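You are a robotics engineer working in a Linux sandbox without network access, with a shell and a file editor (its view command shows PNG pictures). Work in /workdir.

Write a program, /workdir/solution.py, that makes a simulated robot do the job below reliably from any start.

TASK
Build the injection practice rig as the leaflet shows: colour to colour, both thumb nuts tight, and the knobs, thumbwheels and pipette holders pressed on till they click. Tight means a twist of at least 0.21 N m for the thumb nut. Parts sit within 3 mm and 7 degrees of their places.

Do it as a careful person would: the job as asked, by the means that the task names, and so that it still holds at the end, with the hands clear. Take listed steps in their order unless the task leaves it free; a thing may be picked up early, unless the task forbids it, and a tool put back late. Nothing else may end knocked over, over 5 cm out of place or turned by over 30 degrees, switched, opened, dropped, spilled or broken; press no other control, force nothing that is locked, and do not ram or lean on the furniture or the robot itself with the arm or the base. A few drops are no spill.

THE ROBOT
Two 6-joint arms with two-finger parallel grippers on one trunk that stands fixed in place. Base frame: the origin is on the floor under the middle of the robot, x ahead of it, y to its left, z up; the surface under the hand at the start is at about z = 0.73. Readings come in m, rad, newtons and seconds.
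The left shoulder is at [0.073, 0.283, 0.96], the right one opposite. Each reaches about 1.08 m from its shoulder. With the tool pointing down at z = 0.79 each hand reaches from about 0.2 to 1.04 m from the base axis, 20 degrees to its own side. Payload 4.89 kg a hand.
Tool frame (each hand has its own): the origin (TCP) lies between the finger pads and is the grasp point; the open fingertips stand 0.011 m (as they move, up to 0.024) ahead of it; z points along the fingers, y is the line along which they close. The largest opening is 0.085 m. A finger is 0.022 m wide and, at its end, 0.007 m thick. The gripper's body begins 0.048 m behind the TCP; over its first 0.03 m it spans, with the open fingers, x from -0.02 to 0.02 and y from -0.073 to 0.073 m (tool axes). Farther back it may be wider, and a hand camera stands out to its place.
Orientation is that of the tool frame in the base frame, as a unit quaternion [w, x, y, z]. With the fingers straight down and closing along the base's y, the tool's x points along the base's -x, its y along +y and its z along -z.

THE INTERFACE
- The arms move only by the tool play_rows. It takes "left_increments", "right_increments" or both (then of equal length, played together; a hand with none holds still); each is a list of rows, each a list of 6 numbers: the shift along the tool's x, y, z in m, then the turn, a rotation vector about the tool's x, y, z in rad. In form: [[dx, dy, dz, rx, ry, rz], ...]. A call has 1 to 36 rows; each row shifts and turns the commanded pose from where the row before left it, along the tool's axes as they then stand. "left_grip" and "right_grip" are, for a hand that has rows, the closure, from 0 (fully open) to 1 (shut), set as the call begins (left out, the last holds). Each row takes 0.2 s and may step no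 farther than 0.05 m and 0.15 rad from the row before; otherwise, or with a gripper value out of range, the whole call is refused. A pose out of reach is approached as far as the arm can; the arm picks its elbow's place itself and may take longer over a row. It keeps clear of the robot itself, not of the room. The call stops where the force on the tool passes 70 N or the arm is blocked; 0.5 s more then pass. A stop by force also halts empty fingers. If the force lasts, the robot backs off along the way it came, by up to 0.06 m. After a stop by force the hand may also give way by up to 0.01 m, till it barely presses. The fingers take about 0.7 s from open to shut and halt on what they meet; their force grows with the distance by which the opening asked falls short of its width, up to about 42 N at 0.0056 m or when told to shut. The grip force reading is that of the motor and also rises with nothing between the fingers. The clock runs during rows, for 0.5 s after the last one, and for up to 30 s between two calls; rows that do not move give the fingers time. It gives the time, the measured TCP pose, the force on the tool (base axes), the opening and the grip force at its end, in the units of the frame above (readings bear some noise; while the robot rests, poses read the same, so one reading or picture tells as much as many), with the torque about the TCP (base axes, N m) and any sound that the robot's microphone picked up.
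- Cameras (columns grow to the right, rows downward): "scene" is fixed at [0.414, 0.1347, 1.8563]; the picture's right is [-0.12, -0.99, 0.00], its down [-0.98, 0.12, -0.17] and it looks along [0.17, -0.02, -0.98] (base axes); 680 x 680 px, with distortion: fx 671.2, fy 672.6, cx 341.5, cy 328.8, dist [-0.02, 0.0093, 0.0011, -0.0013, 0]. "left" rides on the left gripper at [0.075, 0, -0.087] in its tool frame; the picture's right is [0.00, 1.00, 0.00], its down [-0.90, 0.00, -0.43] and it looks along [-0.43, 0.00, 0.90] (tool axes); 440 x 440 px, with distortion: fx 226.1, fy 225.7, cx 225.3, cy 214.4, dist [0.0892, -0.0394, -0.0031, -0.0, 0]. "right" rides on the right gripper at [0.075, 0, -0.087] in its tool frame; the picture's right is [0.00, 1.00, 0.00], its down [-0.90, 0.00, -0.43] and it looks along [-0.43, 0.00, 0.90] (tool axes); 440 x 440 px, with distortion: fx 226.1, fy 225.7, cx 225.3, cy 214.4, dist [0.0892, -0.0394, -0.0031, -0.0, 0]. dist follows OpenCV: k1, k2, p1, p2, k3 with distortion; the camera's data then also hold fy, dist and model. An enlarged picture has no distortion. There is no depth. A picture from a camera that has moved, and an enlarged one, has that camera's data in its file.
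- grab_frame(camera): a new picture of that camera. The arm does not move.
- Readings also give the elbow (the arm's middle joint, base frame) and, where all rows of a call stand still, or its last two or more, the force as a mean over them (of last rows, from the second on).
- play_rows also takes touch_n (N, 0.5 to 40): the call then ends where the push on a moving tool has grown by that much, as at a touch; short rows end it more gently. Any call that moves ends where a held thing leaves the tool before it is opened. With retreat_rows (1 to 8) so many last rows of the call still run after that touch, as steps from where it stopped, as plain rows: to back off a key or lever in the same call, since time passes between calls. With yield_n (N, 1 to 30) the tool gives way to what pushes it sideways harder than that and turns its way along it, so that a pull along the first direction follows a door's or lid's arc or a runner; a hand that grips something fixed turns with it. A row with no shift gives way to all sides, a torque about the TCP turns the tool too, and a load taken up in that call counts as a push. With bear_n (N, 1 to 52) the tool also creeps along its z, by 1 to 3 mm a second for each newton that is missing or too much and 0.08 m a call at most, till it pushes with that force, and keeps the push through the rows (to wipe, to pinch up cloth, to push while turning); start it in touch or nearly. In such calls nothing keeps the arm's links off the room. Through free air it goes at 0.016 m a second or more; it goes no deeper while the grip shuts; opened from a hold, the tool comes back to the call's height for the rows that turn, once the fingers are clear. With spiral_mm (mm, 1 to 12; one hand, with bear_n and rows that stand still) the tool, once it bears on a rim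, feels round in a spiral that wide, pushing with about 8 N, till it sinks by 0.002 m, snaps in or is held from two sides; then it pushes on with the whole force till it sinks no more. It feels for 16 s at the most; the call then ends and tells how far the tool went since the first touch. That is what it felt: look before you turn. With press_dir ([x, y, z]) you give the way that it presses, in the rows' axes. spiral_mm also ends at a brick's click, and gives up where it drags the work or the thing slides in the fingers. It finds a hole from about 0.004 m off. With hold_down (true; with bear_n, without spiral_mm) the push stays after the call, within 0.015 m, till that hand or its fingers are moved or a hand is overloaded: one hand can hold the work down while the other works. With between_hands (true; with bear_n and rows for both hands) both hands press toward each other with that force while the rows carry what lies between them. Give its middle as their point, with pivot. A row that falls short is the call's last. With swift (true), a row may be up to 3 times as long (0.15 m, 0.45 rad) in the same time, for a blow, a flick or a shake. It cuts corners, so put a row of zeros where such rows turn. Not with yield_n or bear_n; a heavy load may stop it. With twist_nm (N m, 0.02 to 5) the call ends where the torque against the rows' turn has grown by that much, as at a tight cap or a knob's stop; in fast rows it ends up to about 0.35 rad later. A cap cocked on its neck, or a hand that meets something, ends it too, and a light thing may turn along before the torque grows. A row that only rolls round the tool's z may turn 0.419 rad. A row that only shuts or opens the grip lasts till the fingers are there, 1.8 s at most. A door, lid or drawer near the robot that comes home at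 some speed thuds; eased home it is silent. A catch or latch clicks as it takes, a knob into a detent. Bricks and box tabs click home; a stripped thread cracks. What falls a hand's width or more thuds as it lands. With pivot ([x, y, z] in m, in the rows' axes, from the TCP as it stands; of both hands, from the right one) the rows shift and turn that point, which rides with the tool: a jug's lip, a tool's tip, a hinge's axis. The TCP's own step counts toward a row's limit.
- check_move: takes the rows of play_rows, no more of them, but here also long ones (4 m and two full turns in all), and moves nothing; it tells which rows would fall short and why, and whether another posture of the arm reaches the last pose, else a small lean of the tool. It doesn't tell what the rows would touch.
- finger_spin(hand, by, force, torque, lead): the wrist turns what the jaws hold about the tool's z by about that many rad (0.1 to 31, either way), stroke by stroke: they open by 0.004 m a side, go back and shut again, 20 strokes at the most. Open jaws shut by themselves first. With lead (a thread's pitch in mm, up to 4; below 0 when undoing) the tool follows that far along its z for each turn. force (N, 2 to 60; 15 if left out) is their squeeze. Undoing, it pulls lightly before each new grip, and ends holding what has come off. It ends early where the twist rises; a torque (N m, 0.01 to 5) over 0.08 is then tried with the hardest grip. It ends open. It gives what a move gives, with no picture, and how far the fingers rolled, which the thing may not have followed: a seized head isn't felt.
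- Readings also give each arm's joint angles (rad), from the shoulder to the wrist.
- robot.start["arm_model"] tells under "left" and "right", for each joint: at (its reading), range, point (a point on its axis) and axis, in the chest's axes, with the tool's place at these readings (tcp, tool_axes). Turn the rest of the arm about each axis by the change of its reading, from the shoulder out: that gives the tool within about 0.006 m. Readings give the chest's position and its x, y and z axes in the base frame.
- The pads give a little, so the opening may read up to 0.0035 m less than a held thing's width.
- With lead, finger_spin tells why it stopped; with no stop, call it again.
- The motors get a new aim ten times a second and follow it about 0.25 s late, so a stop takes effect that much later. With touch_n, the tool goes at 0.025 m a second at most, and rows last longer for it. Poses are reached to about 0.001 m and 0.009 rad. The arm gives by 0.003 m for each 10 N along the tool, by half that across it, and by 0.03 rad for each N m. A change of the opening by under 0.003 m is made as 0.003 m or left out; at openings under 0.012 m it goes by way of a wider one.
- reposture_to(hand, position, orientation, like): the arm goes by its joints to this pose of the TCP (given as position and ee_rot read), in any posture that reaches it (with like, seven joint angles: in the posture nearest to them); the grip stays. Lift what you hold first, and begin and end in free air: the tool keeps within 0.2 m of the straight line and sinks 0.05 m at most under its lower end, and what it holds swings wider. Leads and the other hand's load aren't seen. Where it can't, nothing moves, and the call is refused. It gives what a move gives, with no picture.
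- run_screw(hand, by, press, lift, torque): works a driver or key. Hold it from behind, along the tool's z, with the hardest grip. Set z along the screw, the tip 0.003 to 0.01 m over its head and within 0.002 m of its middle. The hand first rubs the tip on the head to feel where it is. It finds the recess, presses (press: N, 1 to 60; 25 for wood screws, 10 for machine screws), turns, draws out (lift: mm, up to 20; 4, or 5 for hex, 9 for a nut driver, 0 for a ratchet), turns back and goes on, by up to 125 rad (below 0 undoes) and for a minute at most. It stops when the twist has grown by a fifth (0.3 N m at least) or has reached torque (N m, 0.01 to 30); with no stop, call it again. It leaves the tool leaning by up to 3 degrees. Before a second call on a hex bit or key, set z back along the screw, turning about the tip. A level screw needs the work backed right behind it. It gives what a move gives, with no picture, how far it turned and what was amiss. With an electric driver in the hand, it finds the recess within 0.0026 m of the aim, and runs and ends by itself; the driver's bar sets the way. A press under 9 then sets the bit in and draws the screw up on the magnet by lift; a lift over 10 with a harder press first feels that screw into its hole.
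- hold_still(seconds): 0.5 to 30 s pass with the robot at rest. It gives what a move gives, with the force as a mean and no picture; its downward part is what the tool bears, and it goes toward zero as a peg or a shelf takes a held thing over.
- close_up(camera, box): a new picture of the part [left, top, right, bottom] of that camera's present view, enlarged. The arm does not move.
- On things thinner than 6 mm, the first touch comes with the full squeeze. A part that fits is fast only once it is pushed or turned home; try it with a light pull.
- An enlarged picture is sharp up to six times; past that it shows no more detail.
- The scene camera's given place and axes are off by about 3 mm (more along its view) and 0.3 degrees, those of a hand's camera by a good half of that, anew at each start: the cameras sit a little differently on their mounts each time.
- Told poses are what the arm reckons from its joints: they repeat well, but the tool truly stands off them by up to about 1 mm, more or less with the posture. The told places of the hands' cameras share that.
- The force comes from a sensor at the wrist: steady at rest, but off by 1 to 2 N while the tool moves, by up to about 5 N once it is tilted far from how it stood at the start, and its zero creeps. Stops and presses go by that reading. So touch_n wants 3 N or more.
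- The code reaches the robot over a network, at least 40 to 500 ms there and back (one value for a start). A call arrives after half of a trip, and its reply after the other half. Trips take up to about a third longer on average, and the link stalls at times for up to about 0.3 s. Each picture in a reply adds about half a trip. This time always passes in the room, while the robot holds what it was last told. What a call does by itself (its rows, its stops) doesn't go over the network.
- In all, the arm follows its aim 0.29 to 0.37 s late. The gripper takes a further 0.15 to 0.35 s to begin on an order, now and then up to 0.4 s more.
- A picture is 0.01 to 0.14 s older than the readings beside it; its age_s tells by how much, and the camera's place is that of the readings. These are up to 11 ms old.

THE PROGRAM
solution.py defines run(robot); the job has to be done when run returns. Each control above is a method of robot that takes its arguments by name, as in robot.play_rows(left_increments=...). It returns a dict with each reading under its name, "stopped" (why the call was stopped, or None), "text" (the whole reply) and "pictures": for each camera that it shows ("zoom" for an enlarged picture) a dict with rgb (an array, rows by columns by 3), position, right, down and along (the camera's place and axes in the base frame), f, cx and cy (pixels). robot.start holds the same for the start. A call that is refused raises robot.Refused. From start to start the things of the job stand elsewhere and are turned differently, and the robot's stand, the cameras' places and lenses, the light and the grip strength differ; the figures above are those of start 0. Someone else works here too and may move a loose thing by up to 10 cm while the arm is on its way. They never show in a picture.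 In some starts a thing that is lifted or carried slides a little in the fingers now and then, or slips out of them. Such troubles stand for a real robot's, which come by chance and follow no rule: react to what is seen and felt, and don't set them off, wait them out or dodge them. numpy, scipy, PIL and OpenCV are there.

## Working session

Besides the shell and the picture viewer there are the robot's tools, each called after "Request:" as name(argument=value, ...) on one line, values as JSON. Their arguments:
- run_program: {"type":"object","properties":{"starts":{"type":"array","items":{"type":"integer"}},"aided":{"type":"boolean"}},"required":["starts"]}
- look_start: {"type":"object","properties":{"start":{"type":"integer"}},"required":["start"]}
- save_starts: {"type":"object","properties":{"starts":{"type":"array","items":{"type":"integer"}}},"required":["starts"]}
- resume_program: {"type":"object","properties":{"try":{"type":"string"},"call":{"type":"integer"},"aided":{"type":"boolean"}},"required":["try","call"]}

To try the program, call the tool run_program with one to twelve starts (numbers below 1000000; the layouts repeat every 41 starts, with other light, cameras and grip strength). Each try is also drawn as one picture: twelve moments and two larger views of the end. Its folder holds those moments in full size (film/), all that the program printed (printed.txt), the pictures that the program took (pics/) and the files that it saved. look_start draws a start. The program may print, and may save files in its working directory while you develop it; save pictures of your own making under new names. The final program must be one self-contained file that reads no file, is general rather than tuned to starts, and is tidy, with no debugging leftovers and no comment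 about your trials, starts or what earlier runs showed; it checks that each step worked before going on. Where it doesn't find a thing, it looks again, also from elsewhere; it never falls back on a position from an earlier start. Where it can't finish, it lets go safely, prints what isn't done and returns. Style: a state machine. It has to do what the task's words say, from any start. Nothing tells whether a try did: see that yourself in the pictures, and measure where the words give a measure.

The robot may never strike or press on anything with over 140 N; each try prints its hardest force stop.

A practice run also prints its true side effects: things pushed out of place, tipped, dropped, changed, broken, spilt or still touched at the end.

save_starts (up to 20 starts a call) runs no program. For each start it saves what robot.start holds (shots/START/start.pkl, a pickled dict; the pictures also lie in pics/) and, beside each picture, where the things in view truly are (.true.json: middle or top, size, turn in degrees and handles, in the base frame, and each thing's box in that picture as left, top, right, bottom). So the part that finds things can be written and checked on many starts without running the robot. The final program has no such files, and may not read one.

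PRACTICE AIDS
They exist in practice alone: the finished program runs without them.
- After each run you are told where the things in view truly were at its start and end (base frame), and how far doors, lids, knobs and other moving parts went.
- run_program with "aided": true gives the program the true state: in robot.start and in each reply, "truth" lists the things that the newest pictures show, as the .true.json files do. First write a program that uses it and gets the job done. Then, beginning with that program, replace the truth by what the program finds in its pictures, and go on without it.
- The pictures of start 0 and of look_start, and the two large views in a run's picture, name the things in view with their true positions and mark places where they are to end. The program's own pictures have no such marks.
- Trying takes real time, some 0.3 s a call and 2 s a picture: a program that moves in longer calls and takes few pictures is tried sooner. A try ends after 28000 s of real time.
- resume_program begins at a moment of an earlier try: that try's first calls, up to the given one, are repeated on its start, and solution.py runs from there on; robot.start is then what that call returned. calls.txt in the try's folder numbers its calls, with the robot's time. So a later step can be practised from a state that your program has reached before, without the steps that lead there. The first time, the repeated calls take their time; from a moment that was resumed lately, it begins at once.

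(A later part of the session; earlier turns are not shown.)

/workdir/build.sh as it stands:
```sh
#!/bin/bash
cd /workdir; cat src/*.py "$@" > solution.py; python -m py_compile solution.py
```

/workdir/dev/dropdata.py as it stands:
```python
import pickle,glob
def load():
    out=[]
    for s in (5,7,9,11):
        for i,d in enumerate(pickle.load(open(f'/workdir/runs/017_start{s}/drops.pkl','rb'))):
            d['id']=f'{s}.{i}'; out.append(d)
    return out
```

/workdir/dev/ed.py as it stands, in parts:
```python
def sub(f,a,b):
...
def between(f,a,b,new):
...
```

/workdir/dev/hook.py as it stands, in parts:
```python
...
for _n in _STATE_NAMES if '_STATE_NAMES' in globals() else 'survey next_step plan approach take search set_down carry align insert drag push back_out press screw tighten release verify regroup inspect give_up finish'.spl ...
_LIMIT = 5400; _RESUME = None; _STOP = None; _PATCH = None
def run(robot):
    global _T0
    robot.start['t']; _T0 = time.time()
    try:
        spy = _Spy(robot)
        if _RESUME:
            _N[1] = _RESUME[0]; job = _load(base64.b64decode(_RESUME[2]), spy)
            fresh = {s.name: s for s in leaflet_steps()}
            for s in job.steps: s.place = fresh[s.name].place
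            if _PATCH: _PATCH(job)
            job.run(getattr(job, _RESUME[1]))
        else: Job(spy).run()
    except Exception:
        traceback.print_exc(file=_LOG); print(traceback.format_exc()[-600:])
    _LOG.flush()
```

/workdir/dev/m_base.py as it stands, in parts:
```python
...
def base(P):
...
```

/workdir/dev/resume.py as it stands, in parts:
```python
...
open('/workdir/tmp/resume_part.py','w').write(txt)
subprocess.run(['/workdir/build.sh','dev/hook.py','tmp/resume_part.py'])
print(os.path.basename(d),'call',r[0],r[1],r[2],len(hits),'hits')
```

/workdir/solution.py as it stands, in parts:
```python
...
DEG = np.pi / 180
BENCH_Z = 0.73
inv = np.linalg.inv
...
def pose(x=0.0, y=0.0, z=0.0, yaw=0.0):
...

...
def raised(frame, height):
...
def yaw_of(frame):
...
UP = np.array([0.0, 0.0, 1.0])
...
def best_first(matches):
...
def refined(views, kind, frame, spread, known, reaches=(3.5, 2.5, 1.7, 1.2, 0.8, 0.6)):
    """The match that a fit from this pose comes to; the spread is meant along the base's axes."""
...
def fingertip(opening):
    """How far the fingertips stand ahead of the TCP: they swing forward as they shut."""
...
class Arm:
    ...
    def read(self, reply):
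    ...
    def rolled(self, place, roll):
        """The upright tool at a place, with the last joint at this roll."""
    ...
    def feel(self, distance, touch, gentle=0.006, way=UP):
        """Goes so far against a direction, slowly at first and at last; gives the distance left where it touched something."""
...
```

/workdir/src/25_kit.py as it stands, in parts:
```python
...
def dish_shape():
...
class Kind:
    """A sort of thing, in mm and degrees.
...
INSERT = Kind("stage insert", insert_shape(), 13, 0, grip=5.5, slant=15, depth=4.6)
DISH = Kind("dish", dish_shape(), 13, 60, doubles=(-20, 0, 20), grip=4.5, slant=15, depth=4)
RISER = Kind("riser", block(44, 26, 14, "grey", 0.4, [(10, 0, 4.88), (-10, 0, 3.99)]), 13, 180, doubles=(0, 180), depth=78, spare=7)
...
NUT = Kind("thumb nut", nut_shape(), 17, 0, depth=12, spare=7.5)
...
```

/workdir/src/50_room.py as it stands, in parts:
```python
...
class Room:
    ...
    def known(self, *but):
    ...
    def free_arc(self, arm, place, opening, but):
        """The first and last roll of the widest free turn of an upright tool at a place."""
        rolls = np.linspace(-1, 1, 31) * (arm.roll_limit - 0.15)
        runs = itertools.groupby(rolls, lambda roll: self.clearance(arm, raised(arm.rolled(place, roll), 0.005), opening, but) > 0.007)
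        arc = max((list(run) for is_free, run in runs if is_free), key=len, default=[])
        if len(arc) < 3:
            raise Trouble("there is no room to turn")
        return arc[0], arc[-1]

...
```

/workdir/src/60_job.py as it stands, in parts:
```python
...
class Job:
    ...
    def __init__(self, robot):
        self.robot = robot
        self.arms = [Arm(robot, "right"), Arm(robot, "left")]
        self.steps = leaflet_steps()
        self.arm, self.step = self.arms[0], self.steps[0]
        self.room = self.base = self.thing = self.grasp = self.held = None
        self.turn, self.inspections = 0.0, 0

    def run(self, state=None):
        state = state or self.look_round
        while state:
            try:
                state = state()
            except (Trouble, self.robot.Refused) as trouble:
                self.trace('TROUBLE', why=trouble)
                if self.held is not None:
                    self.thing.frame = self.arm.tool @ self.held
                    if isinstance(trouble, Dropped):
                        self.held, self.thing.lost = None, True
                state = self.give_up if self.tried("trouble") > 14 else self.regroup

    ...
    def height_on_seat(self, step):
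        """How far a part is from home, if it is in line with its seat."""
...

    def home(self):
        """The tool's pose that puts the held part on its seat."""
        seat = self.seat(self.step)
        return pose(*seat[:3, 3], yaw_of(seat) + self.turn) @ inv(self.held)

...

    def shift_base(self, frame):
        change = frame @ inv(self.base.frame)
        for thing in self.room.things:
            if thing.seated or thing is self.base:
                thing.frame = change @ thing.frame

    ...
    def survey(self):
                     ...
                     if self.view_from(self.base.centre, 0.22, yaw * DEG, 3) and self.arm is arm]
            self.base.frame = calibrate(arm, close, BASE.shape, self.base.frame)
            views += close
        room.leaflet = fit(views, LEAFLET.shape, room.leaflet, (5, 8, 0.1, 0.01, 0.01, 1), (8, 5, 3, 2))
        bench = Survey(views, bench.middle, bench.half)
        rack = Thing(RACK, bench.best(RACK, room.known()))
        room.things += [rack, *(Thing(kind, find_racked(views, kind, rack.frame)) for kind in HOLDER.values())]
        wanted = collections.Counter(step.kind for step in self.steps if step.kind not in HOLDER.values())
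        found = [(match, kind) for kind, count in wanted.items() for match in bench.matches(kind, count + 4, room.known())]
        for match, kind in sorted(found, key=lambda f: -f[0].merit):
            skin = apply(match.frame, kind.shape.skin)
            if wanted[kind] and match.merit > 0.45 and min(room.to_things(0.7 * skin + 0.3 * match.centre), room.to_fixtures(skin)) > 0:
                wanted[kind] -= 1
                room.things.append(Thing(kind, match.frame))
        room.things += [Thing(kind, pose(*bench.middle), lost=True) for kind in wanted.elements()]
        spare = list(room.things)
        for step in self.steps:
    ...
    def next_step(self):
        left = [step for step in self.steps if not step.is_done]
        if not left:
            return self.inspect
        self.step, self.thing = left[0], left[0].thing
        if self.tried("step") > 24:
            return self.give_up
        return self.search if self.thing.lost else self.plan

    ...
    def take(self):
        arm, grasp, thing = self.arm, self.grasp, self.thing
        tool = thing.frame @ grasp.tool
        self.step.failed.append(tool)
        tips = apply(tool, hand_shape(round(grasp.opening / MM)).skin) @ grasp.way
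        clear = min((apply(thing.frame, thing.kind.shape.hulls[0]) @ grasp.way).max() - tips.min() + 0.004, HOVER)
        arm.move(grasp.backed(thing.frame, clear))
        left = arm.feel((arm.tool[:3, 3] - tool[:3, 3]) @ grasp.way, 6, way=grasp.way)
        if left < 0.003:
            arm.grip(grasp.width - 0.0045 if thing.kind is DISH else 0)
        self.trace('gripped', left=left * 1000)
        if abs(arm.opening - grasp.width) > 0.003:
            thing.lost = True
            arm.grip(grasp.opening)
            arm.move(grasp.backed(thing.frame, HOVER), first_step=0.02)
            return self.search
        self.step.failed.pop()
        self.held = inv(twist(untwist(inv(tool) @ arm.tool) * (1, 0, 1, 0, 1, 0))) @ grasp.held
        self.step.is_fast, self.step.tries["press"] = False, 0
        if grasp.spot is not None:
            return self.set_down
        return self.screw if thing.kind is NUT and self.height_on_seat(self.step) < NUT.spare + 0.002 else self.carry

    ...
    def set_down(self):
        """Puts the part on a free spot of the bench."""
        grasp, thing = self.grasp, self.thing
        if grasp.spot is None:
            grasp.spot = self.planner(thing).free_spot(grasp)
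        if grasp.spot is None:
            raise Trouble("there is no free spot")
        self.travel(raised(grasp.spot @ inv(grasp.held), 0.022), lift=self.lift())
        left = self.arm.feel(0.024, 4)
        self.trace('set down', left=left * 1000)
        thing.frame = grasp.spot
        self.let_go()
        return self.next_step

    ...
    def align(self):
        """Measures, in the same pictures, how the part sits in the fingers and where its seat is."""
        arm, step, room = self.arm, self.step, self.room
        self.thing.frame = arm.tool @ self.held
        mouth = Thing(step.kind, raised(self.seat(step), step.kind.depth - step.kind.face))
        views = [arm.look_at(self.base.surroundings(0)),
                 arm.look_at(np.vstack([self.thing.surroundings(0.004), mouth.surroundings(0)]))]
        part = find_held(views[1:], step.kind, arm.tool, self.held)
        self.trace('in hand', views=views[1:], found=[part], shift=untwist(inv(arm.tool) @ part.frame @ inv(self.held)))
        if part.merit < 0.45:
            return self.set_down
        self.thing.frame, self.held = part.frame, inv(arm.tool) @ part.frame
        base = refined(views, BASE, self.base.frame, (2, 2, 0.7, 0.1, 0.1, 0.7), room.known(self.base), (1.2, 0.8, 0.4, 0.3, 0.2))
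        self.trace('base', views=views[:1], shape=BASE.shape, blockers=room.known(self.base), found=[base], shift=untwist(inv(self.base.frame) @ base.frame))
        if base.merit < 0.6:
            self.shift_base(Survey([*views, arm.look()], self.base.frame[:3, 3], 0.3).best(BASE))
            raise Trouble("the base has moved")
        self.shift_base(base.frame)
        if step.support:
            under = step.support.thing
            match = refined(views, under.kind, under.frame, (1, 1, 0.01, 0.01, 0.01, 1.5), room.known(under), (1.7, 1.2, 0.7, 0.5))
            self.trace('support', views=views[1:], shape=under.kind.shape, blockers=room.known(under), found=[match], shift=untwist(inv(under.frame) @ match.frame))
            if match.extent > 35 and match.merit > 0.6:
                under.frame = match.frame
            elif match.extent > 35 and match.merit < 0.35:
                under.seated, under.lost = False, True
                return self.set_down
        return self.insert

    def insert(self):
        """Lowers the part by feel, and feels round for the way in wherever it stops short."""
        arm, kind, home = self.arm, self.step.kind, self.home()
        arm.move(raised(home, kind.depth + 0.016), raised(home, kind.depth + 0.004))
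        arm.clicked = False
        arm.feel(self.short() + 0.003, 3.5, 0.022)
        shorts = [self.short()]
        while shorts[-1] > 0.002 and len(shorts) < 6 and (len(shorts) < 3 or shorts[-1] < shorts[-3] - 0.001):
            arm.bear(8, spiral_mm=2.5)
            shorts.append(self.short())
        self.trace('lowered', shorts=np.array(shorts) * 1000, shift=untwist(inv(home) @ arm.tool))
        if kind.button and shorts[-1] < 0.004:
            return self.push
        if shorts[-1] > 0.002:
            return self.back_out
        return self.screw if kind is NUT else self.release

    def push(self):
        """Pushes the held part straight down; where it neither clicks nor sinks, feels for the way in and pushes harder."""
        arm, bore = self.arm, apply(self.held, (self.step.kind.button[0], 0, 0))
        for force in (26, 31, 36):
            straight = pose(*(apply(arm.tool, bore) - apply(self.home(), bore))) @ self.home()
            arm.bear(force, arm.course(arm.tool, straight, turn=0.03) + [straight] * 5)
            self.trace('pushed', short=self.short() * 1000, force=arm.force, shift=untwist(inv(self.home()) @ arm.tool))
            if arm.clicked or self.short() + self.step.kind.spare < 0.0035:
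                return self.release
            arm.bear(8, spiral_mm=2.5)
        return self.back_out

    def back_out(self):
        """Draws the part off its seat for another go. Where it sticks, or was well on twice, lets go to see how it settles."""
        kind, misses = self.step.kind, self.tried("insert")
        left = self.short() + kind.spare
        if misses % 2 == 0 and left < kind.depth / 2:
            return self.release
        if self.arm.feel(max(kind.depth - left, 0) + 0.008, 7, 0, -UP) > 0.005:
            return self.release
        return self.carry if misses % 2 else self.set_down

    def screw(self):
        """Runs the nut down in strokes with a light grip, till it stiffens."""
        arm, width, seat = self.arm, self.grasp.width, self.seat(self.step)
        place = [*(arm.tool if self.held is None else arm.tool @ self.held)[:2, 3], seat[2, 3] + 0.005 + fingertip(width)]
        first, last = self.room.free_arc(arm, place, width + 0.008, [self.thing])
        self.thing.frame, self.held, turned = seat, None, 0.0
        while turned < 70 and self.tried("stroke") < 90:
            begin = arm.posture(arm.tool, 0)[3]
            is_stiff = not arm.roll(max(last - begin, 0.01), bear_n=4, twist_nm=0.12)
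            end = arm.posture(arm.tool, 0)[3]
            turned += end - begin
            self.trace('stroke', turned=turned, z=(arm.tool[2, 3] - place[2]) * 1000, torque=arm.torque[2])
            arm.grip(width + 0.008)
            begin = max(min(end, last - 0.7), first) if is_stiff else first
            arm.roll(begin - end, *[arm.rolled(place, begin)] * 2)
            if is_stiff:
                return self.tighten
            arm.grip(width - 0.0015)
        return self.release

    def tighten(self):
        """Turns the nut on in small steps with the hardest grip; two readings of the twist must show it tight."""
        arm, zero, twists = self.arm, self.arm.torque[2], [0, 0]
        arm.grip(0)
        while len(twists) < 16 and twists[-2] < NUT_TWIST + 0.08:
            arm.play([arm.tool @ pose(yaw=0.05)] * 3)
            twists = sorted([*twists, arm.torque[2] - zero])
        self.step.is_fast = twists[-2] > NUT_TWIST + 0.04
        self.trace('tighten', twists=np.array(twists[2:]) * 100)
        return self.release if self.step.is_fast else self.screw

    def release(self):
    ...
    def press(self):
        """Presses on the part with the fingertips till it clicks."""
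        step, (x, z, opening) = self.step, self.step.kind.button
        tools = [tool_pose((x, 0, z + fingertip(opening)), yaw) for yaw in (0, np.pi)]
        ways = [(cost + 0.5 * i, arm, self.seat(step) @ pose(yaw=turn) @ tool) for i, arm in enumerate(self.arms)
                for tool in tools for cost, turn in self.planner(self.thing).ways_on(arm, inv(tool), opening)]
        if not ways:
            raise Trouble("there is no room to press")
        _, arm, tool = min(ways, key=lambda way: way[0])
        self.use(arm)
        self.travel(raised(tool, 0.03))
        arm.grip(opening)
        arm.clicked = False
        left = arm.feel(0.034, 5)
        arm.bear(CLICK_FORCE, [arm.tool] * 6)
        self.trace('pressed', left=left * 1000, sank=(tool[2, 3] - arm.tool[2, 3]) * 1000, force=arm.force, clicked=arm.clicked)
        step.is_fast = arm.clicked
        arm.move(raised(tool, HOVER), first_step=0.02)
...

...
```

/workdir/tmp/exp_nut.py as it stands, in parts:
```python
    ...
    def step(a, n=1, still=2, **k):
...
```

```bash
cd /workdir && cp -r src tmp/src_029 && cat > tmp/e.py <<'E'
exec(open('/workdir/dev/ed.py').read())
J='src/60_job.py'
sub('src/25_kit.py','DISH = Kind("dish", dish_shape(), 13,','DISH = Kind("dish", dish_shape(), 3,')
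sub(J,'count + 4, room.known())','count + 11, room.known())')
sub(J,'''        self.turn, self.inspections = 0.0, 0

    def run(self, state=None):
        state = state or self.look_round
        while state:
            try:
                state = state()
            except (Trouble, self.robot.Refused) as trouble:
''','''        self.turn, self.inspections = 0.0, 0
        self.state = self.look_round

    def run(self):
        while self.state:
            try:
                self.state = self.state()
            except (Trouble, self.robot.Refused) as trouble:
                print(f"{self.step.name}: {trouble}")
''')
sub(J,'                state = self.give_up if','                self.state = self.give_up if')
between(J,'    def home(self):','    def shift_base','''    def level_seat(self):
        """This step's seat with its height taken from the bench: pictures tell heights less well than the arm does."""
        seat = self.seat(self.step)
        return pose(*seat[:2, 3], BENCH_Z + (inv(self.base.frame) @ seat)[2, 3], yaw_of(seat))

    def home(self):
        """The tool's pose that puts the held part on its seat."""
        return self.level_seat() @ pose(yaw=self.turn) @ inv(self.held)

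    def short(self):
        """How far the held part has yet to be lowered."""
        return (self.arm.tool @ self.held - self.level_seat())[2, 3] - self.step.kind.spare

''')
sub(J,'''        self.step, self.thing = left[0], left[0].thing
''','''        self.step = left[0]
        self.thing = next((step.thing for step in left if step.thing.lost), self.step.thing)
''')
sub(J,'self.height_on_seat(self.step) < NUT.spare + 0.002 else','self.height_on_seat(self.step) < NUT.depth else')
sub(J,'''        left = self.arm.feel(0.024, 4)
        self.trace('set down', left=left * 1000)
''','''        self.arm.feel(0.024, 4)
        self.trace('set down', left=(self.arm.tool - grasp.spot @ inv(grasp.held))[2, 3] * 1000)
''')
sub(J,'''            match = refined(views, under.kind, under.frame, (1, 1, 0.01, 0.01, 0.01, 1.5), room.known(under), (1.7, 1.2, 0.7, 0.5))
''','''            match = best_first(refined(views, under.kind, under.frame @ pose(yaw=play * DEG), (1, 1, 0.01, 0.01, 0.01, 1.5),
                                       room.known(under), (1.7, 1.2, 0.7, 0.5)) for play in (0, -2.5, 2.5))[0]
''')
sub(J,'while shorts[-1] > 0.002 and','while shorts[-1] > 0.0026 and')
sub(J,'if kind.button and shorts[-1] < 0.004:','if kind.button and shorts[-1] < 0.0045:')
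sub(J,'        if shorts[-1] > 0.002:','        if shorts[-1] > 0.003:')
sub(J,'self.short() + self.step.kind.spare < 0.0035:','self.short() + self.step.kind.spare < 0.004:')
sub(J,'''0.008, 7, 0, -UP) > 0.005:
            return self.release
''','''0.008, 7, 0, -UP) > 0.005:
            return self.screw if kind is NUT else self.release
''')
sub(J,'seat[2, 3] + 0.005 + fingertip(width)]','self.level_seat()[2, 3] + 0.0075 + fingertip(width)]')
sub('src/50_room.py','raised(arm.rolled(place, roll), 0.005)','raised(arm.rolled(place, roll), 0.004)')
sub(J,'''        return self.release if self.step.is_fast else self.screw
''','''        if not self.step.is_fast:
            return self.screw
        print(f"{self.step.name}: tight at {twists[-2]:.2f} N m")
        return self.release
''')
sub(J,'''        left = arm.feel(0.034, 5)
''','''        arm.feel(0.034, 5)
''')
sub(J,"self.trace('pressed', left=left * 1000, ","self.trace('pressed', ")
sub('dev/hook.py','job.run(getattr(job, _RESUME[1]))','job.state = getattr(job, _RESUME[1]); job.run()')
sub('dev/hook.py','_LIMIT = 5400','_LIMIT = 6600')
E
python tmp/e.py && ./build.sh dev/hook.py && grep -n "kind.face\|\.face" src/*.py | cut -c1-170; cat > final.sh <<'E'
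#!/bin/bash
cd /workdir; cat src/*.py | grep -v '^ *self\.trace(' > solution.py; python -m py_compile solution.py; python -m pyflakes solution.py 2>/dev/null
E
chmod +x final.sh; ls tmp/halt
```

```text
src/25_kit.py:183:        self.face, self.cell, self.grip, self.depth, self.spare = np.multiply((face, cell, grip, depth, spare), MM)
src/30_vision.py:168:        on_face = (np.abs(shape.points[:, 2] - kind.face) < 1.7 * self.cell) & (np.abs(shape.tangents[:, 2]) < 0.1)
src/30_vision.py:171:        spots = [(c, p) for c, group in shape.spots for p in group if abs(p[2] - kind.face) < 0.0105]
src/30_vision.py:195:            found.append(pose(*(self.corner + (x * self.cell, y * self.cell, -kind.face)), best_yaw[y, x]))
src/35_find.py:32:    layer = Layer(views, apply(bench, [0.58, 0.37, LEAFLET.face]), 0.15, LEAFLET.cell)
src/35_find.py:45:        layer = Layer(self.views, (*self.middle[:2], BENCH_Z + kind.face), self.half, kind.cell)
src/35_find.py:46:        return level_matches(self.views, kind, self.layers.setdefault((kind.face, kind.cell), layer).search(kind, count), known)
src/35_find.py:59:              Layer(views, apply(end, kind.face * UP), 0.04, kind.cell).search(kind, 2, yaw_of(end) + np.arange(-15, 16, 5) * DEG)]
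src/60_job.py:376:        mouth = Thing(step.kind, raised(self.seat(step), step.kind.depth - step.kind.face))
ls: cannot access 'tmp/halt': No such file or directory
```

```bash
cd /workdir && sed -i 's/step.kind.depth - step.kind.face))/step.kind.depth - 2 * step.kind.half[2]))/' src/60_job.py && ./final.sh && ./build.sh dev/hook.py
```

```text
(no output)
```

Request:
run_program(starts=[6,13,15,8,19,10,14,16], aided=true)

```text
start 6: the program ran to its end; ended at 532 s after 210 calls; force stops 0; side effects: none; picture: runs/030_start6/film.png
truly, at the start (base frame, m): injection rig base middle [0.724, 0.175, 0.776], turned -85.0 degrees; riser block middle [0.809, 0.387, 0.737], turned -77.0 degrees; teal coarse drive middle [0.695, 0.461, 0.745], turned -48.0 degrees; fine drive middle [0.49, 0.225, 0.739], turned -106.0 degrees; gold holder arm middle [0.461, 0.323, 0.74], turned 157.0 degrees; teal injector barrel middle [0.638, 0.576, 0.757], turned 19.0 degrees; riser block middle [0.527, -0.167, 0.737], turned -74.0 degrees; red coarse drive middle [0.559, -0.086, 0.745], turned 178.0 degrees; fine drive middle [0.655, -0.097, 0.739], turned -99.0 degrees; gold holder arm middle [0.569, 0.149, 0.74], turned 156.0 degrees; red injector barrel middle [0.881, 0.028, 0.757], turned 179.0 degrees; round stage insert middle [0.835, 0.489, 0.737], turned 104.0 degrees; practice dish middle [0.741, -0.062, 0.736], turned -105.0 degrees; thumb nut middle [0.979, 0.52, 0.738], turned 155.0 degrees; blue drive knob middle [0.878, 0.394, 0.739], turned 140.0 degrees; black injector thumbwheel middle [0.6, 0.293, 0.738], turned 106.0 degrees
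truly, at the end (base frame, m): injection rig base middle [0.723, 0.175, 0.776], turned -85.0 degrees; riser block middle [0.741, 0.308, 0.753], turned -86.0 degrees; teal coarse drive middle [0.724, 0.307, 0.775], turned -85.0 degrees; fine drive middle [0.741, 0.308, 0.791], turned -85.0 degrees; gold holder arm middle [0.742, 0.297, 0.81], turned -85.0 degrees; teal injector barrel middle [0.638, 0.576, 0.757], turned 19.0 degrees; red coarse drive middle [0.748, 0.046, 0.775], turned -85.0 degrees; fine drive middle [0.764, 0.048, 0.791], turned 95.0 degrees; gold holder arm middle [0.764, 0.06, 0.81], turned 95.0 degrees; red injector barrel middle [0.881, 0.028, 0.757], turned 179.0 degrees; round stage insert middle [0.753, 0.178, 0.756], turned -165.0 degrees; practice dish middle [0.753, 0.178, 0.765], turned -65.0 degrees; thumb nut middle [0.979, 0.52, 0.738], turned 155.0 degrees; blue drive knob middle [0.878, 0.394, 0.739], turned 140.0 degrees; black injector thumbwheel middle [0.6, 0.293, 0.738], turned 106.0 degrees; teal pipette holder middle [0.838, 0.269, 0.783], turned -84.0 degrees
thumb nut on the teal side: there is no free way
thumb nut on the teal side: there is no free way
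thumb nut on the teal side: there is no free way
thumb nut on the teal side: there is no free way
thumb nut on the teal side: there is no free way
thumb nut on the teal side: there is no free way
thumb nut on the teal side: there is no free way
thumb nut on the teal side: there is no free way
thumb nut on the teal side: there is no free way
thumb nut on the teal side: there is no free way
thumb nut on the teal side: there is no free way
thumb nut on the teal side: there is no free way
Not done: thumb nut on the teal side, thumb nut on the red side, knob on the teal side, knob on the red side, teal pipette holder on the teal side, red pipette holder on the red side, teal barrel on the teal side, red barrel on the red side, thumbwheel on the teal side, thumbwheel on the red side

start 13: the program ran to its end; ended at 1166 s after 495 calls; force stops 0; side effects: none; picture: runs/030_start13/film.png
truly, at the start (base frame, m): injection rig base middle [0.709, 0.133, 0.776], turned -91.0 degrees; riser block middle [0.837, 0.495, 0.737], turned -65.0 degrees; teal coarse drive middle [0.503, 0.37, 0.745], turned 131.0 degrees; fine drive middle [0.631, 0.505, 0.739], turned 138.0 degrees; gold holder arm middle [0.512, 0.231, 0.74], turned 114.0 degrees; teal injector barrel middle [1.033, 0.36, 0.757], turned -152.0 degrees; riser block middle [0.918, -0.187, 0.737], turned 74.0 degrees; red coarse drive middle [0.546, -0.096, 0.745], turned 118.0 degrees; fine drive middle [0.852, -0.2, 0.739], turned -46.0 degrees; gold holder arm middle [0.64, -0.18, 0.74], turned -47.0 degrees; red injector barrel middle [0.594, 0.052, 0.757], turned -82.0 degrees; round stage insert middle [0.731, 0.355, 0.737], turned -76.0 degrees; practice dish middle [0.864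, -0.064, 0.736], turned -102.0 degrees; thumb nut middle [0.692, 0.439, 0.738], turned 167.0 degrees; blue drive knob middle [0.813, 0.419, 0.739], turned 58.0 degrees; black injector thumbwheel middle [0.625, 0.339, 0.738], turned 70.0 degrees
truly, at the end (base frame, m): injection rig base middle [0.708, 0.133, 0.776], turned -91.0 degrees; riser block middle [0.74, 0.263, 0.753], turned -91.0 degrees; teal coarse drive middle [0.724, 0.264, 0.775], turned -91.0 degrees; fine drive middle [0.741, 0.263, 0.791], turned -92.0 degrees; gold holder arm middle [0.74, 0.252, 0.81], turned -94.0 degrees; teal injector barrel middle [0.668, 0.204, 0.773], turned -122.0 degrees; red coarse drive middle [0.719, 0.002, 0.775], turned -91.0 degrees; fine drive middle [0.736, 0.002, 0.791], turned 89.0 degrees; gold holder arm middle [0.736, 0.014, 0.81], turned 89.0 degrees; red injector barrel middle [0.665, 0.064, 0.773], turned 71.0 degrees; round stage insert middle [0.738, 0.133, 0.756], turned -75.0 degrees; practice dish middle [0.737, 0.133, 0.765], turned 95.0 degrees; thumb nut middle [0.741, 0.273, 0.82], turned -43.0 degrees; blue drive knob middle [0.705, 0.273, 0.791], turned 74.0 degrees; black injector thumbwheel middle [0.668, 0.204, 0.8], turned 124.0 degrees; teal pipette holder middle [0.735, 0.189, 0.809], turned -95.0 degrees
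thumb nut on the teal side: tight at 0.29 N m
thumb nut on the red side: tight at 0.30 N m
The rig is built.

start 15: the program ran to its end; ended at 1091 s after 492 calls; force stops 0; side effects: none; picture: runs/030_start15/film.png
truly, at the start (base frame, m): injection rig base middle [0.624, 0.094, 0.776], turned -96.0 degrees; riser block middle [0.665, 0.303, 0.737], turned -134.0 degrees; teal coarse drive middle [0.467, 0.317, 0.745], turned 159.0 degrees; fine drive middle [0.459, 0.166, 0.739], turned -36.0 degrees; gold holder arm middle [0.724, 0.395, 0.74], turned 40.0 degrees; teal injector barrel middle [0.586, 0.303, 0.757], turned 150.0 degrees; riser block middle [0.608, -0.147, 0.737], turned 23.0 degrees; red coarse drive middle [0.417, -0.067, 0.745], turned 95.0 degrees; fine drive middle [0.478, 0.059, 0.739], turned -110.0 degrees; gold holder arm middle [0.478, -0.169, 0.74], turned -98.0 degrees; red injector barrel middle [0.742, -0.267, 0.757], turned -76.0 degrees; round stage insert middle [0.772, 0.288, 0.737], turned -54.0 degrees; practice dish middle [0.53, -0.229, 0.736], turned -19.0 degrees; thumb nut middle [0.649, 0.42, 0.738], turned -87.0 degrees; blue drive knob middle [0.855, 0.405, 0.739], turned 158.0 degrees; black injector thumbwheel middle [0.917, 0.378, 0.738], turned 164.0 degrees
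truly, at the end (base frame, m): injection rig base middle [0.623, 0.094, 0.776], turned -96.0 degrees; riser block middle [0.665, 0.221, 0.753], turned -96.0 degrees; teal coarse drive middle [0.649, 0.223, 0.775], turned -95.0 degrees; fine drive middle [0.665, 0.221, 0.791], turned -96.0 degrees; gold holder arm middle [0.664, 0.21, 0.81], turned -96.0 degrees; teal injector barrel middle [0.588, 0.169, 0.773], turned -22.0 degrees; riser block middle [0.64, -0.039, 0.753], turned 84.0 degrees; red coarse drive middle [0.623, -0.037, 0.775], turned -96.0 degrees; fine drive middle [0.64, -0.038, 0.791], turned 85.0 degrees; gold holder arm middle [0.641, -0.027, 0.81], turned 84.0 degrees; red injector barrel middle [0.574, 0.029, 0.773], turned 117.0 degrees; round stage insert middle [0.652, 0.091, 0.756], turned -110.0 degrees; practice dish middle [0.653, 0.092, 0.765], turned 21.0 degrees; thumb nut middle [0.666, 0.231, 0.82], turned -109.0 degrees; blue drive knob middle [0.631, 0.234, 0.791], turned 90.0 degrees; black injector thumbwheel middle [0.588, 0.169, 0.8], turned 1.0 degrees
fine drive on the red side: the part slipped out
thumb nut on the teal side: tight at 0.31 N m
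thumb nut on the red side: tight at 0.32 N m
thumbwheel on the teal side: there is no free way
thumbwheel on the teal side: there is no free way
thumbwheel on the teal side: there is no free way
The rig is built.

start 8: the program ran to its end; ended at 1177 s after 438 calls; force stops 0; side effects: none; picture: runs/030_start8/film.png
truly, at the start (base frame, m): injection rig base middle [0.634, 0.219, 0.776], turned -89.0 degrees; riser block middle [0.487, 0.505, 0.737], turned 86.0 degrees; teal coarse drive middle [0.708, 0.553, 0.745], turned 161.0 degrees; fine drive middle [0.394, 0.47, 0.739], turned 44.0 degrees; gold holder arm middle [0.648, 0.444, 0.74], turned 26.0 degrees; teal injector barrel middle [0.583, 0.434, 0.757], turned -102.0 degrees; riser block middle [0.709, 0.014, 0.737], turned -111.0 degrees; red coarse drive middle [0.45, 0.23, 0.745], turned -163.0 degrees; fine drive middle [0.682, -0.057, 0.739], turned -23.0 degrees; gold holder arm middle [0.757, -0.102, 0.74], turned -96.0 degrees; red injector barrel middle [0.503, -0.026, 0.757], turned -97.0 degrees; round stage insert middle [0.749, 0.416, 0.737], turned -90.0 degrees; practice dish middle [0.823, -0.08, 0.736], turned -91.0 degrees; thumb nut middle [0.814, 0.593, 0.738], turned 56.0 degrees; blue drive knob middle [0.806, 0.521, 0.739], turned 35.0 degrees; black injector thumbwheel middle [0.632, 0.568, 0.738], turned -180.0 degrees
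truly, at the end (base frame, m): injection rig base middle [0.634, 0.219, 0.776], turned -89.0 degrees; riser block middle [0.487, 0.505, 0.737], turned 86.0 degrees; teal coarse drive middle [0.708, 0.553, 0.745], turned 161.0 degrees; fine drive middle [0.394, 0.47, 0.739], turned 44.0 degrees; gold holder arm middle [0.648, 0.444, 0.74], turned 26.0 degrees; teal injector barrel middle [0.583, 0.434, 0.757], turned -102.0 degrees; riser block middle [0.709, 0.014, 0.737], turned -111.0 degrees; red coarse drive middle [0.45, 0.23, 0.745], turned -163.0 degrees; fine drive middle [0.682, -0.057, 0.739], turned -23.0 degrees; gold holder arm middle [0.757, -0.102, 0.74], turned -96.0 degrees; red injector barrel middle [0.503, -0.026, 0.757], turned -97.0 degrees; round stage insert middle [0.749, 0.416, 0.737], turned -90.0 degrees; practice dish middle [0.823, -0.08, 0.736], turned -91.0 degrees; thumb nut middle [0.814, 0.593, 0.738], turned 56.0 degrees; blue drive knob middle [0.806, 0.521, 0.739], turned 35.0 degrees; black injector thumbwheel middle [0.632, 0.568, 0.738], turned -180.0 degrees
stage insert: there is no free way
stage insert: there is no free way
stage insert: there is no free way
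stage insert: there is no free way
stage insert: there is no free way
stage insert: there is no free way
stage insert: there is no free way
stage insert: there is no free way
stage insert: there is no free way
stage insert: there is no free way
stage insert: there is no free way
stage insert: there is no free way
stage insert: there is no free way
stage insert: there is no free way
stage insert: there is no free way
Not done: stage insert, dish, riser on the teal side, riser on the red side, teal coarse drive on the teal side, red coarse drive on the red side, fine drive on the teal side, fine drive on the red side, gold arm on the teal side, gold arm on the red side, thumb nut on the teal side, thumb nut on the red side, knob on the teal side, knob on the red side, teal pipette holder on the teal side, red pipette holder on the red side, teal barrel on the teal side, red barrel on the red side, thumbwheel on the teal side, thumbwheel on the red side

start 19: the program ran to its end; ended at 1114 s after 492 calls; force stops 0; side effects: none; picture: runs/030_start19/film.png
truly, at the start (base frame, m): injection rig base middle [0.488, 0.253, 0.776], turned -10.0 degrees; riser block middle [0.653, 0.593, 0.737], turned 74.0 degrees; teal coarse drive middle [0.525, 0.58, 0.745], turned -130.0 degrees; fine drive middle [0.548, 0.469, 0.739], turned 150.0 degrees; gold holder arm middle [0.769, 0.463, 0.74], turned 172.0 degrees; teal injector barrel middle [0.654, 0.497, 0.757], turned -101.0 degrees; riser block middle [0.549, -0.093, 0.737], turned 36.0 degrees; red coarse drive middle [0.676, 0.073, 0.745], turned -162.0 degrees; fine drive middle [0.764, 0.063, 0.739], turned 166.0 degrees; gold holder arm middle [0.48, 0.087, 0.74], turned 60.0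 degrees; red injector barrel middle [0.909, -0.062, 0.757], turned 162.0 degrees; round stage insert middle [0.866, 0.482, 0.737], turned 103.0 degrees; practice dish middle [0.55, 0.054, 0.736], turned -165.0 degrees; thumb nut middle [0.87, 0.596, 0.738], turned 11.0 degrees; blue drive knob middle [0.822, 0.576, 0.739], turned 106.0 degrees; black injector thumbwheel middle [0.638, 0.414, 0.738], turned -142.0 degrees
truly, at the end (base frame, m): injection rig base middle [0.487, 0.252, 0.776], turned -10.0 degrees; riser block middle [0.364, 0.304, 0.753], turned -10.0 degrees; teal coarse drive middle [0.361, 0.288, 0.775], turned -10.0 degrees; fine drive middle [0.365, 0.304, 0.791], turned -9.0 degrees; gold holder arm middle [0.375, 0.302, 0.81], turned -10.0 degrees; teal injector barrel middle [0.412, 0.223, 0.773], turned 84.0 degrees; red coarse drive middle [0.619, 0.243, 0.775], turned -10.0 degrees; fine drive middle [0.62, 0.26, 0.791], turned 171.0 degrees; gold holder arm middle [0.61, 0.262, 0.81], turned 172.0 degrees; red injector barrel middle [0.549, 0.199, 0.773], turned 137.0 degrees; round stage insert middle [0.492, 0.282, 0.756], turned -131.0 degrees; practice dish middle [0.492, 0.281, 0.765], turned -128.0 degrees; thumb nut middle [0.355, 0.306, 0.82], turned -116.0 degrees; blue drive knob middle [0.348, 0.27, 0.791], turned 91.0 degrees; black injector thumbwheel middle [0.412, 0.223, 0.8], turned 118.0 degrees; teal pipette holder middle [0.437, 0.291, 0.809], turned -10.0 degrees
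thumb nut on the teal side: tight at 0.30 N m
thumb nut on the red side: tight at 0.28 N m
The rig is built.

start 10: the program ran to its end; ended at 987 s after 463 calls; force stops 0; side effects: none; picture: runs/030_start10/film.png
truly, at the start (base frame, m): injection rig base middle [0.709, 0.146, 0.776], turned -96.0 degrees; riser block middle [0.601, 0.246, 0.737], turned -104.0 degrees; teal coarse drive middle [0.56, 0.362, 0.745], turned -105.0 degrees; fine drive middle [0.688, 0.396, 0.739], turned 14.0 degrees; gold holder arm middle [0.52, 0.192, 0.74], turned -166.0 degrees; teal injector barrel middle [0.954, 0.448, 0.757], turned -110.0 degrees; riser block middle [0.606, -0.16, 0.737], turned -42.0 degrees; red coarse drive middle [0.563, -0.065, 0.745], turned -76.0 degrees; fine drive middle [0.66, -0.085, 0.739], turned 169.0 degrees; gold holder arm middle [0.899, -0.255, 0.74], turned -49.0 degrees; red injector barrel middle [0.944, -0.167, 0.757], turned -92.0 degrees; round stage insert middle [0.877, 0.318, 0.737], turned -81.0 degrees; practice dish middle [0.598, 0.158, 0.736], turned -175.0 degrees; thumb nut middle [0.779, 0.401, 0.738], turned -36.0 degrees; blue drive knob middle [0.669, 0.517, 0.739], turned 116.0 degrees; black injector thumbwheel middle [0.801, 0.338, 0.738], turned 79.0 degrees
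truly, at the end (base frame, m): injection rig base middle [0.711, 0.147, 0.776], turned -96.0 degrees; riser block middle [0.755, 0.273, 0.753], turned -96.0 degrees; teal coarse drive middle [0.738, 0.275, 0.775], turned -96.0 degrees; fine drive middle [0.755, 0.273, 0.791], turned -96.0 degrees; gold holder arm middle [0.754, 0.262, 0.81], turned -96.0 degrees; teal injector barrel middle [0.677, 0.221, 0.773], turned -28.0 degrees; red coarse drive middle [0.709, 0.015, 0.775], turned -96.0 degrees; fine drive middle [0.726, 0.015, 0.791], turned 84.0 degrees; gold holder arm middle [0.728, 0.025, 0.81], turned 84.0 degrees; red injector barrel middle [0.661, 0.082, 0.773], turned -149.0 degrees; round stage insert middle [0.74, 0.143, 0.756], turned -24.0 degrees; practice dish middle [0.741, 0.143, 0.765], turned 131.0 degrees; thumb nut middle [0.756, 0.283, 0.82], turned 15.0 degrees; blue drive knob middle [0.72, 0.286, 0.791], turned 37.0 degrees; black injector thumbwheel middle [0.677, 0.221, 0.8], turned 49.0 degrees; teal pipette holder middle [0.747, 0.2, 0.809], turned -96.0 degrees
gold arm on the red side: the part slipped out
thumb nut on the teal side: tight at 0.29 N m
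thumb nut on the red side: tight at 0.29 N m
teal pipette holder on the teal side: the part slipped out
The rig is built.

start 14: the program ran to its end; ended at 1111 s after 482 calls; force stops 0; side effects: none; picture: runs/030_start14/film.png
truly, at the start (base frame, m): injection rig base middle [0.766, 0.27, 0.776], turned -83.0 degrees; riser block middle [0.819, 0.608, 0.737], turned 150.0 degrees; teal coarse drive middle [0.687, 0.621, 0.745], turned 8.0 degrees; fine drive middle [0.496, 0.404, 0.739], turned -136.0 degrees; gold holder arm middle [0.633, 0.241, 0.74], turned -145.0 degrees; teal injector barrel middle [0.764, 0.553, 0.757], turned -118.0 degrees; riser block middle [0.646, 0.164, 0.737], turned -109.0 degrees; red coarse drive middle [0.642, -0.159, 0.745], turned -141.0 degrees; fine drive middle [0.658, 0.032, 0.739], turned -136.0 degrees; gold holder arm middle [0.901, -0.056, 0.74], turned -97.0 degrees; red injector barrel middle [0.933, 0.042, 0.757], turned -131.0 degrees; round stage insert middle [0.86, 0.459, 0.737], turned -83.0 degrees; practice dish middle [0.849, 0.071, 0.736], turned -54.0 degrees; thumb nut middle [0.9, 0.637, 0.738], turned -65.0 degrees; blue drive knob middle [0.604, 0.449, 0.739], turned -10.0 degrees; black injector thumbwheel middle [0.65, 0.482, 0.738], turned 101.0 degrees
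truly, at the end (base frame, m): injection rig base middle [0.765, 0.269, 0.776], turned -83.0 degrees; riser block middle [0.779, 0.402, 0.753], turned -84.0 degrees; teal coarse drive middle [0.763, 0.401, 0.775], turned -83.0 degrees; fine drive middle [0.781, 0.402, 0.791], turned -83.0 degrees; gold holder arm middle [0.781, 0.391, 0.81], turned -83.0 degrees; teal injector barrel middle [0.715, 0.334, 0.773], turned 119.0 degrees; riser block middle [0.811, 0.143, 0.753], turned 96.0 degrees; red coarse drive middle [0.794, 0.14, 0.775], turned -83.0 degrees; fine drive middle [0.81, 0.143, 0.791], turned 100.0 degrees; gold holder arm middle [0.808, 0.154, 0.81], turned 100.0 degrees; red injector barrel middle [0.732, 0.195, 0.773], turned 47.0 degrees; round stage insert middle [0.795, 0.272, 0.756], turned 87.0 degrees; practice dish middle [0.795, 0.273, 0.765], turned -28.0 degrees; thumb nut middle [0.779, 0.412, 0.82], turned 107.0 degrees; blue drive knob middle [0.744, 0.408, 0.791], turned 50.0 degrees; black injector thumbwheel middle [0.715, 0.334, 0.8], turned -148.0 degrees
thumb nut on the teal side: tight at 0.32 N m
thumb nut on the red side: tight at 0.36 N m
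The rig is built.

start 16: the program ran to its end; ended at 1115 s after 493 calls; force stops 0; side effects: none; picture: runs/030_start16/film.png
truly, at the start (base frame, m): injection rig base middle [0.698, 0.144, 0.776], turned -90.0 degrees; riser block middle [0.781, 0.5, 0.737], turned -139.0 degrees; teal coarse drive middle [0.547, 0.33, 0.745], turned 159.0 degrees; fine drive middle [0.581, 0.225, 0.739], turned 68.0 degrees; gold holder arm middle [0.651, 0.423, 0.74], turned -179.0 degrees; teal injector barrel middle [0.764, 0.36, 0.757], turned 21.0 degrees; riser block middle [0.55, -0.243, 0.737], turned 6.0 degrees; red coarse drive middle [0.731, -0.141, 0.745], turned 49.0 degrees; fine drive middle [0.496, 0.083, 0.739], turned -116.0 degrees; gold holder arm middle [0.574, 0.081, 0.74], turned -145.0 degrees; red injector barrel middle [0.546, -0.09, 0.757], turned -113.0 degrees; round stage insert middle [0.868, 0.345, 0.737], turned -77.0 degrees; practice dish middle [0.897, -0.129, 0.736], turned 7.0 degrees; thumb nut middle [0.475, 0.522, 0.738], turned 103.0 degrees; blue drive knob middle [0.563, 0.411, 0.739], turned -104.0 degrees; black injector thumbwheel middle [0.884, 0.443, 0.738], turned -150.0 degrees
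truly, at the end (base frame, m): injection rig base middle [0.697, 0.144, 0.776], turned -91.0 degrees; riser block middle [0.728, 0.274, 0.753], turned -91.0 degrees; teal coarse drive middle [0.712, 0.275, 0.775], turned -91.0 degrees; fine drive middle [0.728, 0.274, 0.791], turned -91.0 degrees; gold holder arm middle [0.729, 0.262, 0.81], turned -91.0 degrees; teal injector barrel middle [0.656, 0.215, 0.773], turned 81.0 degrees; red coarse drive middle [0.709, 0.013, 0.775], turned -90.0 degrees; fine drive middle [0.726, 0.014, 0.791], turned 89.0 degrees; gold holder arm middle [0.726, 0.025, 0.81], turned 89.0 degrees; red injector barrel middle [0.655, 0.075, 0.773], turned -113.0 degrees; round stage insert middle [0.727, 0.144, 0.756], turned -151.0 degrees; practice dish middle [0.728, 0.144, 0.765], turned 72.0 degrees; thumb nut middle [0.729, 0.284, 0.82], turned 91.0 degrees; blue drive knob middle [0.693, 0.284, 0.791], turned 116.0 degrees; black injector thumbwheel middle [0.656, 0.215, 0.8], turned -37.0 degrees; teal pipette holder middle [0.729, 0.2, 0.809], turned -90.0 degrees
fine drive on the red side: the part slipped out
thumb nut on the teal side: tight at 0.28 N m
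thumb nut on the red side: tight at 0.40 N m
The rig is built.
```

```bash
cd /workdir; for s in 6 13 15 8 19 10 14 16; do grep "==" runs/030_start$s/trace.txt | tail -1; done; head -30 runs/030_start8/trace.txt | cut -c1-250; echo; sed -n '/thumb nut on the teal/,$p' runs/030_start6/trace.txt | head -40 | cut -c1-160; echo;  sed -n '/thumbwheel on the teal/,$p' runs/030_start15/trace.txt | head -20 | cut -c1-160
```

```text
grep: runs/030_start6/trace.txt: No such file or directory
grep: runs/030_start13/trace.txt: No such file or directory
grep: runs/030_start15/trace.txt: No such file or directory
grep: runs/030_start8/trace.txt: No such file or directory
grep: runs/030_start19/trace.txt: No such file or directory
grep: runs/030_start10/trace.txt: No such file or directory
grep: runs/030_start14/trace.txt: No such file or directory
grep: runs/030_start16/trace.txt: No such file or directory
head: cannot open 'runs/030_start8/trace.txt' for reading: No such file or directory
sed: can't read runs/030_start6/trace.txt: No such file or directory
sed: can't read runs/030_start15/trace.txt: No such file or directory
```

```bash
cd /workdir && ls runs/030_start6 | head -20; ls runs/030_start6 | wc -l; ls runs/030_start13 | grep -v "^t[0-9]"; df -h /workdir /tmp; du -sh runs; tail -5 runs/030_start6/solution.py; ls runs/030_start6/pics | wc -l; tail -5 solution.py
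```

```text
calls.txt
film
film.png
pics
printed.txt
solution.py
6
calls.txt
film
film.png
pics
printed.txt
solution.py
Filesystem      Size  Used Avail Use% Mounted on
/dev/vda        252G  2.6G   79G   4% /
/dev/vda        252G  2.6G   79G   4% /
1.1G	runs
        print("Not done: " + ", ".join(left) if left else "The rig is built.")


def run(robot):
    Job(robot).run()
150
        print("Not done: " + ", ".join(left) if left else "The rig is built.")


def run(robot):
    Job(robot).run()
```

```bash
cd /workdir && sed -i 's/; python -m pyflakes.*//' final.sh; cat dev/t_plan.py; cat dev/t_drop.py; ls shots | tr '\n' ' '; ls dev; grep -n "" runs/030_start8/calls.txt | sed -n '36,75p' | cut -d: -f2 | tr '\n' ';'
```

```text
UPTO='60'
exec(open('/workdir/dev/core.py').read())
NAMES={'riser block':RISER,'fine drive':FINE,'gold holder arm':GOLD,'teal coarse drive':COARSE['teal'],'red coarse drive':COARSE['red'],'teal injector barrel':BARREL['teal'],'red injector barrel':BARREL['red'],'round stage insert':INSERT,'practice dish':DISH,'thumb nut':NUT,'blue drive knob':KNOB,'black injector thumbwheel':WHEEL,'injection rig base':BASE}
B=pickle.load(open('/workdir/tmp/bench.pkl','rb'));LF=pickle.load(open('/workdir/tmp/leaf.pkl','rb'))
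class Rb: pass
Job.trace=lambda *a,**k:None
def mkjob(n):
    rb=Rb(); rb.start=pickle.load(open(f'/workdir/shots/{n}/start.pkl','rb')); job=Job(rb)
    room=job.room=Room(B[n],LF[n]); room.things=[Thing(NAMES[t['name']],pose(*t['centre'][:2],BENCH_Z,t['yaw']*DEG)) for t in truth_of(n) if t['name'] in NAMES]
    job.base=room.things[0]
    if np.sin(yaw_of(job.base.frame))>0: job.base.frame=job.base.frame@pose(yaw=np.pi)
    rack=Thing(RACK,job.base.frame@pose(0.01,0.135)); room.things.append(rack)
    room.things+=[Thing(k,rack.frame@pose(yaw=f)@pose(-0.097,0,0.06)@pitch(4*DEG)) for k,f in zip(HOLDER.values(),(0,np.pi))]
    spare=list(room.things)
    for s in job.steps:
        c=[t for t in spare if t.kind is s.kind]
        if c: s.thing=min(c,key=lambda t: SIDES.get(s.side,0)*t.frame[1,3]); spare.remove(s.thing)
        else: s.thing=Thing(s.kind,np.eye(4),True); room.things.append(s.thing)
    return job
def chain(job,s):
    out=''
    for i in range(6):
        job.step=s; job.thing=s.thing; st=job.plan(); g=job.grasp
        if g is None:
            d=job.planner(s.thing).drag()
            if d is None: return out+'NONE'
            s.thing.frame=pose(*d[2])@s.thing.frame; out+=f'drag{np.round(d[2][:2]*100)}{np.round(np.array(tool_angles(d[1]))/DEG)}'; continue
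        job.arms.sort(key=lambda a:a is not g.arm)
        t=lean_of(job.thing.frame@g.tool@DOWN)/DEG
        out+=g.arm.name[0].upper()+(f'{t:.0f}' if t>1 else '')+('n' if job.thing is not s.thing else '')
        if g.spot is None: return out
        job.thing.frame=g.spot; out+='>'
    return out+'LOOP'
if __name__=='__main__':
  for n in map(int,sys.argv[1:]):
    job=mkjob(n); out=[]; t0=time.time()
    for s in job.steps:
        t1=time.time()
        out.append('-' if s.thing.lost else chain(job,s)+(f'({time.time()-t1:.0f}s)' if time.time()-t1>4 else ''))
        s.thing.frame=job.seat(s); s.thing.seated=True; s.thing.lost=False
    print(n,' '.join(out),f'{time.time()-t0:.0f}s',flush=True)
import sys; sys.path.insert(0,'/workdir/dev')
UPTO='45'; exec(open('/workdir/dev/core.py').read())
import dropdata,types
KINDS={k.name:k for v in list(globals().values()) for k in (v.values() if isinstance(v,dict) and v is not globals() else [v]) if isinstance(k,Kind)}
def mk(s): return View(s['pic'],types.SimpleNamespace(correction=s['corr']),[(hand_shape(round(s['opening']/MM)),s['tool'])])
if __name__=='__main__':
    D=dropdata.load(); sel=sys.argv[1:]
    P=pickle.load(open('/workdir/tmp/dropposes.pkl','rb')); new={}
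    ims=[]
    for d in D:
        if sel and not any(d['id']==s or (s.endswith('.') and d['id'].startswith(s)) for s in sel): continue
        kind=KINDS[d['kind']]; st,i=d['id'].split('.')
        known=[(KINDS[n].shape,f) for n,f,tag in d['state'] if tag is None]+[(KINDS[P[k][0]].shape,P[k][1]) for k in (f'{st}.{j}' for j in range(int(i))) if k in P and P[k][2]>0.6]
        views=[mk(s) for s in d['shots']]; t0=time.time()
        res=find_anyhow(views,kind,d['p'],0.12,known)
        r=res[0]; f=r.frame; c=r.centre
        other=next((q for q in res if norm(q.centre-c)>0.025),None); alt=next((q for q in res if q.frame[:3,2]@f[:3,2]<0.9),None)
        w=d['where']; F=lambda q: f'{q.merit:.2f}/{q.evidence:4.1f}' if q else '-'
        out=f"{d['id']:6}{kind.name[:10]:11}{F(r)} oth {F(other)} alt {F(alt)} z {(c[2]-BENCH_Z)*1000:.0f} lean {lean_of(f)/DEG:.0f}"+(f" true {w['tilt']} err {norm(c-w['centre'])*1000:.0f}" if w else '')+f' {time.time()-t0:.0f}s'
        if len(d['close'])>1 and norm(c-w['centre'])<0.05:
            views=[mk(s) for s in d['close']]+views[:3-len(d['close'])]
            res=find_anyhow(views,kind,c,0.012,known,[f]); r=res[0]; f=r.frame; c=r.centre; alt=next((q for q in res if q.frame[:3,2]@f[:3,2]<0.9),None)
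            out+=f" | {F(r)} alt {F(alt)} z {(c[2]-BENCH_Z)*1000:.1f} lean {lean_of(f)/DEG:.1f}"
        print(out,flush=True); P[d['id']]=new[d['id']]=(kind.name,f,r.merit)
        v=max(views,key=lambda v:Match([v],kind.shape,f).extent*v.f); im=overlay(v,[(kind.shape,f)],880); p=v.project(c[None]); k=int(np.clip(2*v.f/p[1][0]*0.1,200,880))
        im=cv2.resize(cv2.getRectSubPix(im,(k,k),tuple(np.clip(p[0][0]*2,0,879).tolist())),(280,280),interpolation=cv2.INTER_AREA); cv2.putText(im,f"{d['id']} {r.merit:.2f}",(3,14),0,0.5,(0,255,255),1); ims.append(im)
    P=pickle.load(open('/workdir/tmp/dropposes.pkl','rb')); P.update(new); pickle.dump(P,open('/workdir/tmp/dropposes.pkl','wb')); sheet(ims,min(6,len(ims)),f'/workdir/tmp/d{sel[0] if sel else ""}png')
0 1 10 11 12 13 14 15 16 17 18 19 2 20 21 22 23 24 25 3 4 5 6 7 8 9 cam0.py
colstat.py
core.py
dropdata.py
ed.py
hook.py
lib0.py
load.py
m_base.py
m_holder.py
m_parts.py
measure.py
mosaic.py
resume.py
t_bench.py
t_drop.py
t_hand.py
t_leaf.py
t_plan.py
t_plan2.py
t_search.py
t_survey.py
tri.py
x_drop.py
x_probe.py
x_slip.py
x_survey.py
x_wall.py
36 43.2 s play_rows;37 43.4 s close_up;38 46.5 s play_rows;39 46.6 s close_up;40 72.0 s play_rows;41 75.8 s play_rows;42 75.9 s close_up;43 77.6 s play_rows;44 77.7 s close_up;45 81.8 s play_rows;46 81.9 s close_up;47 88.9 s play_rows;48 89.0 s close_up;49 96.6 s play_rows;50 96.7 s close_up;51 99.0 s play_rows;52 99.1 s close_up;53 101.6 s play_rows;54 101.7 s close_up;55 110.6 s play_rows;56 110.7 s close_up;57 114.8 s play_rows;58 115.0 s close_up;59 119.9 s play_rows;60 120.0 s close_up;61 132.8 s play_rows;62 133.0 s close_up;63 135.3 s play_rows;64 135.4 s close_up;65 138.0 s play_rows;66 138.1 s close_up;67 147.3 s play_rows;68 147.4 s close_up;69 151.6 s play_rows;70 151.7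 s close_up;71 156.6 s play_rows;72 156.8 s close_up;73 164.2 s play_rows;74 164.3 s close_up;75 172.4 s play_rows;
```

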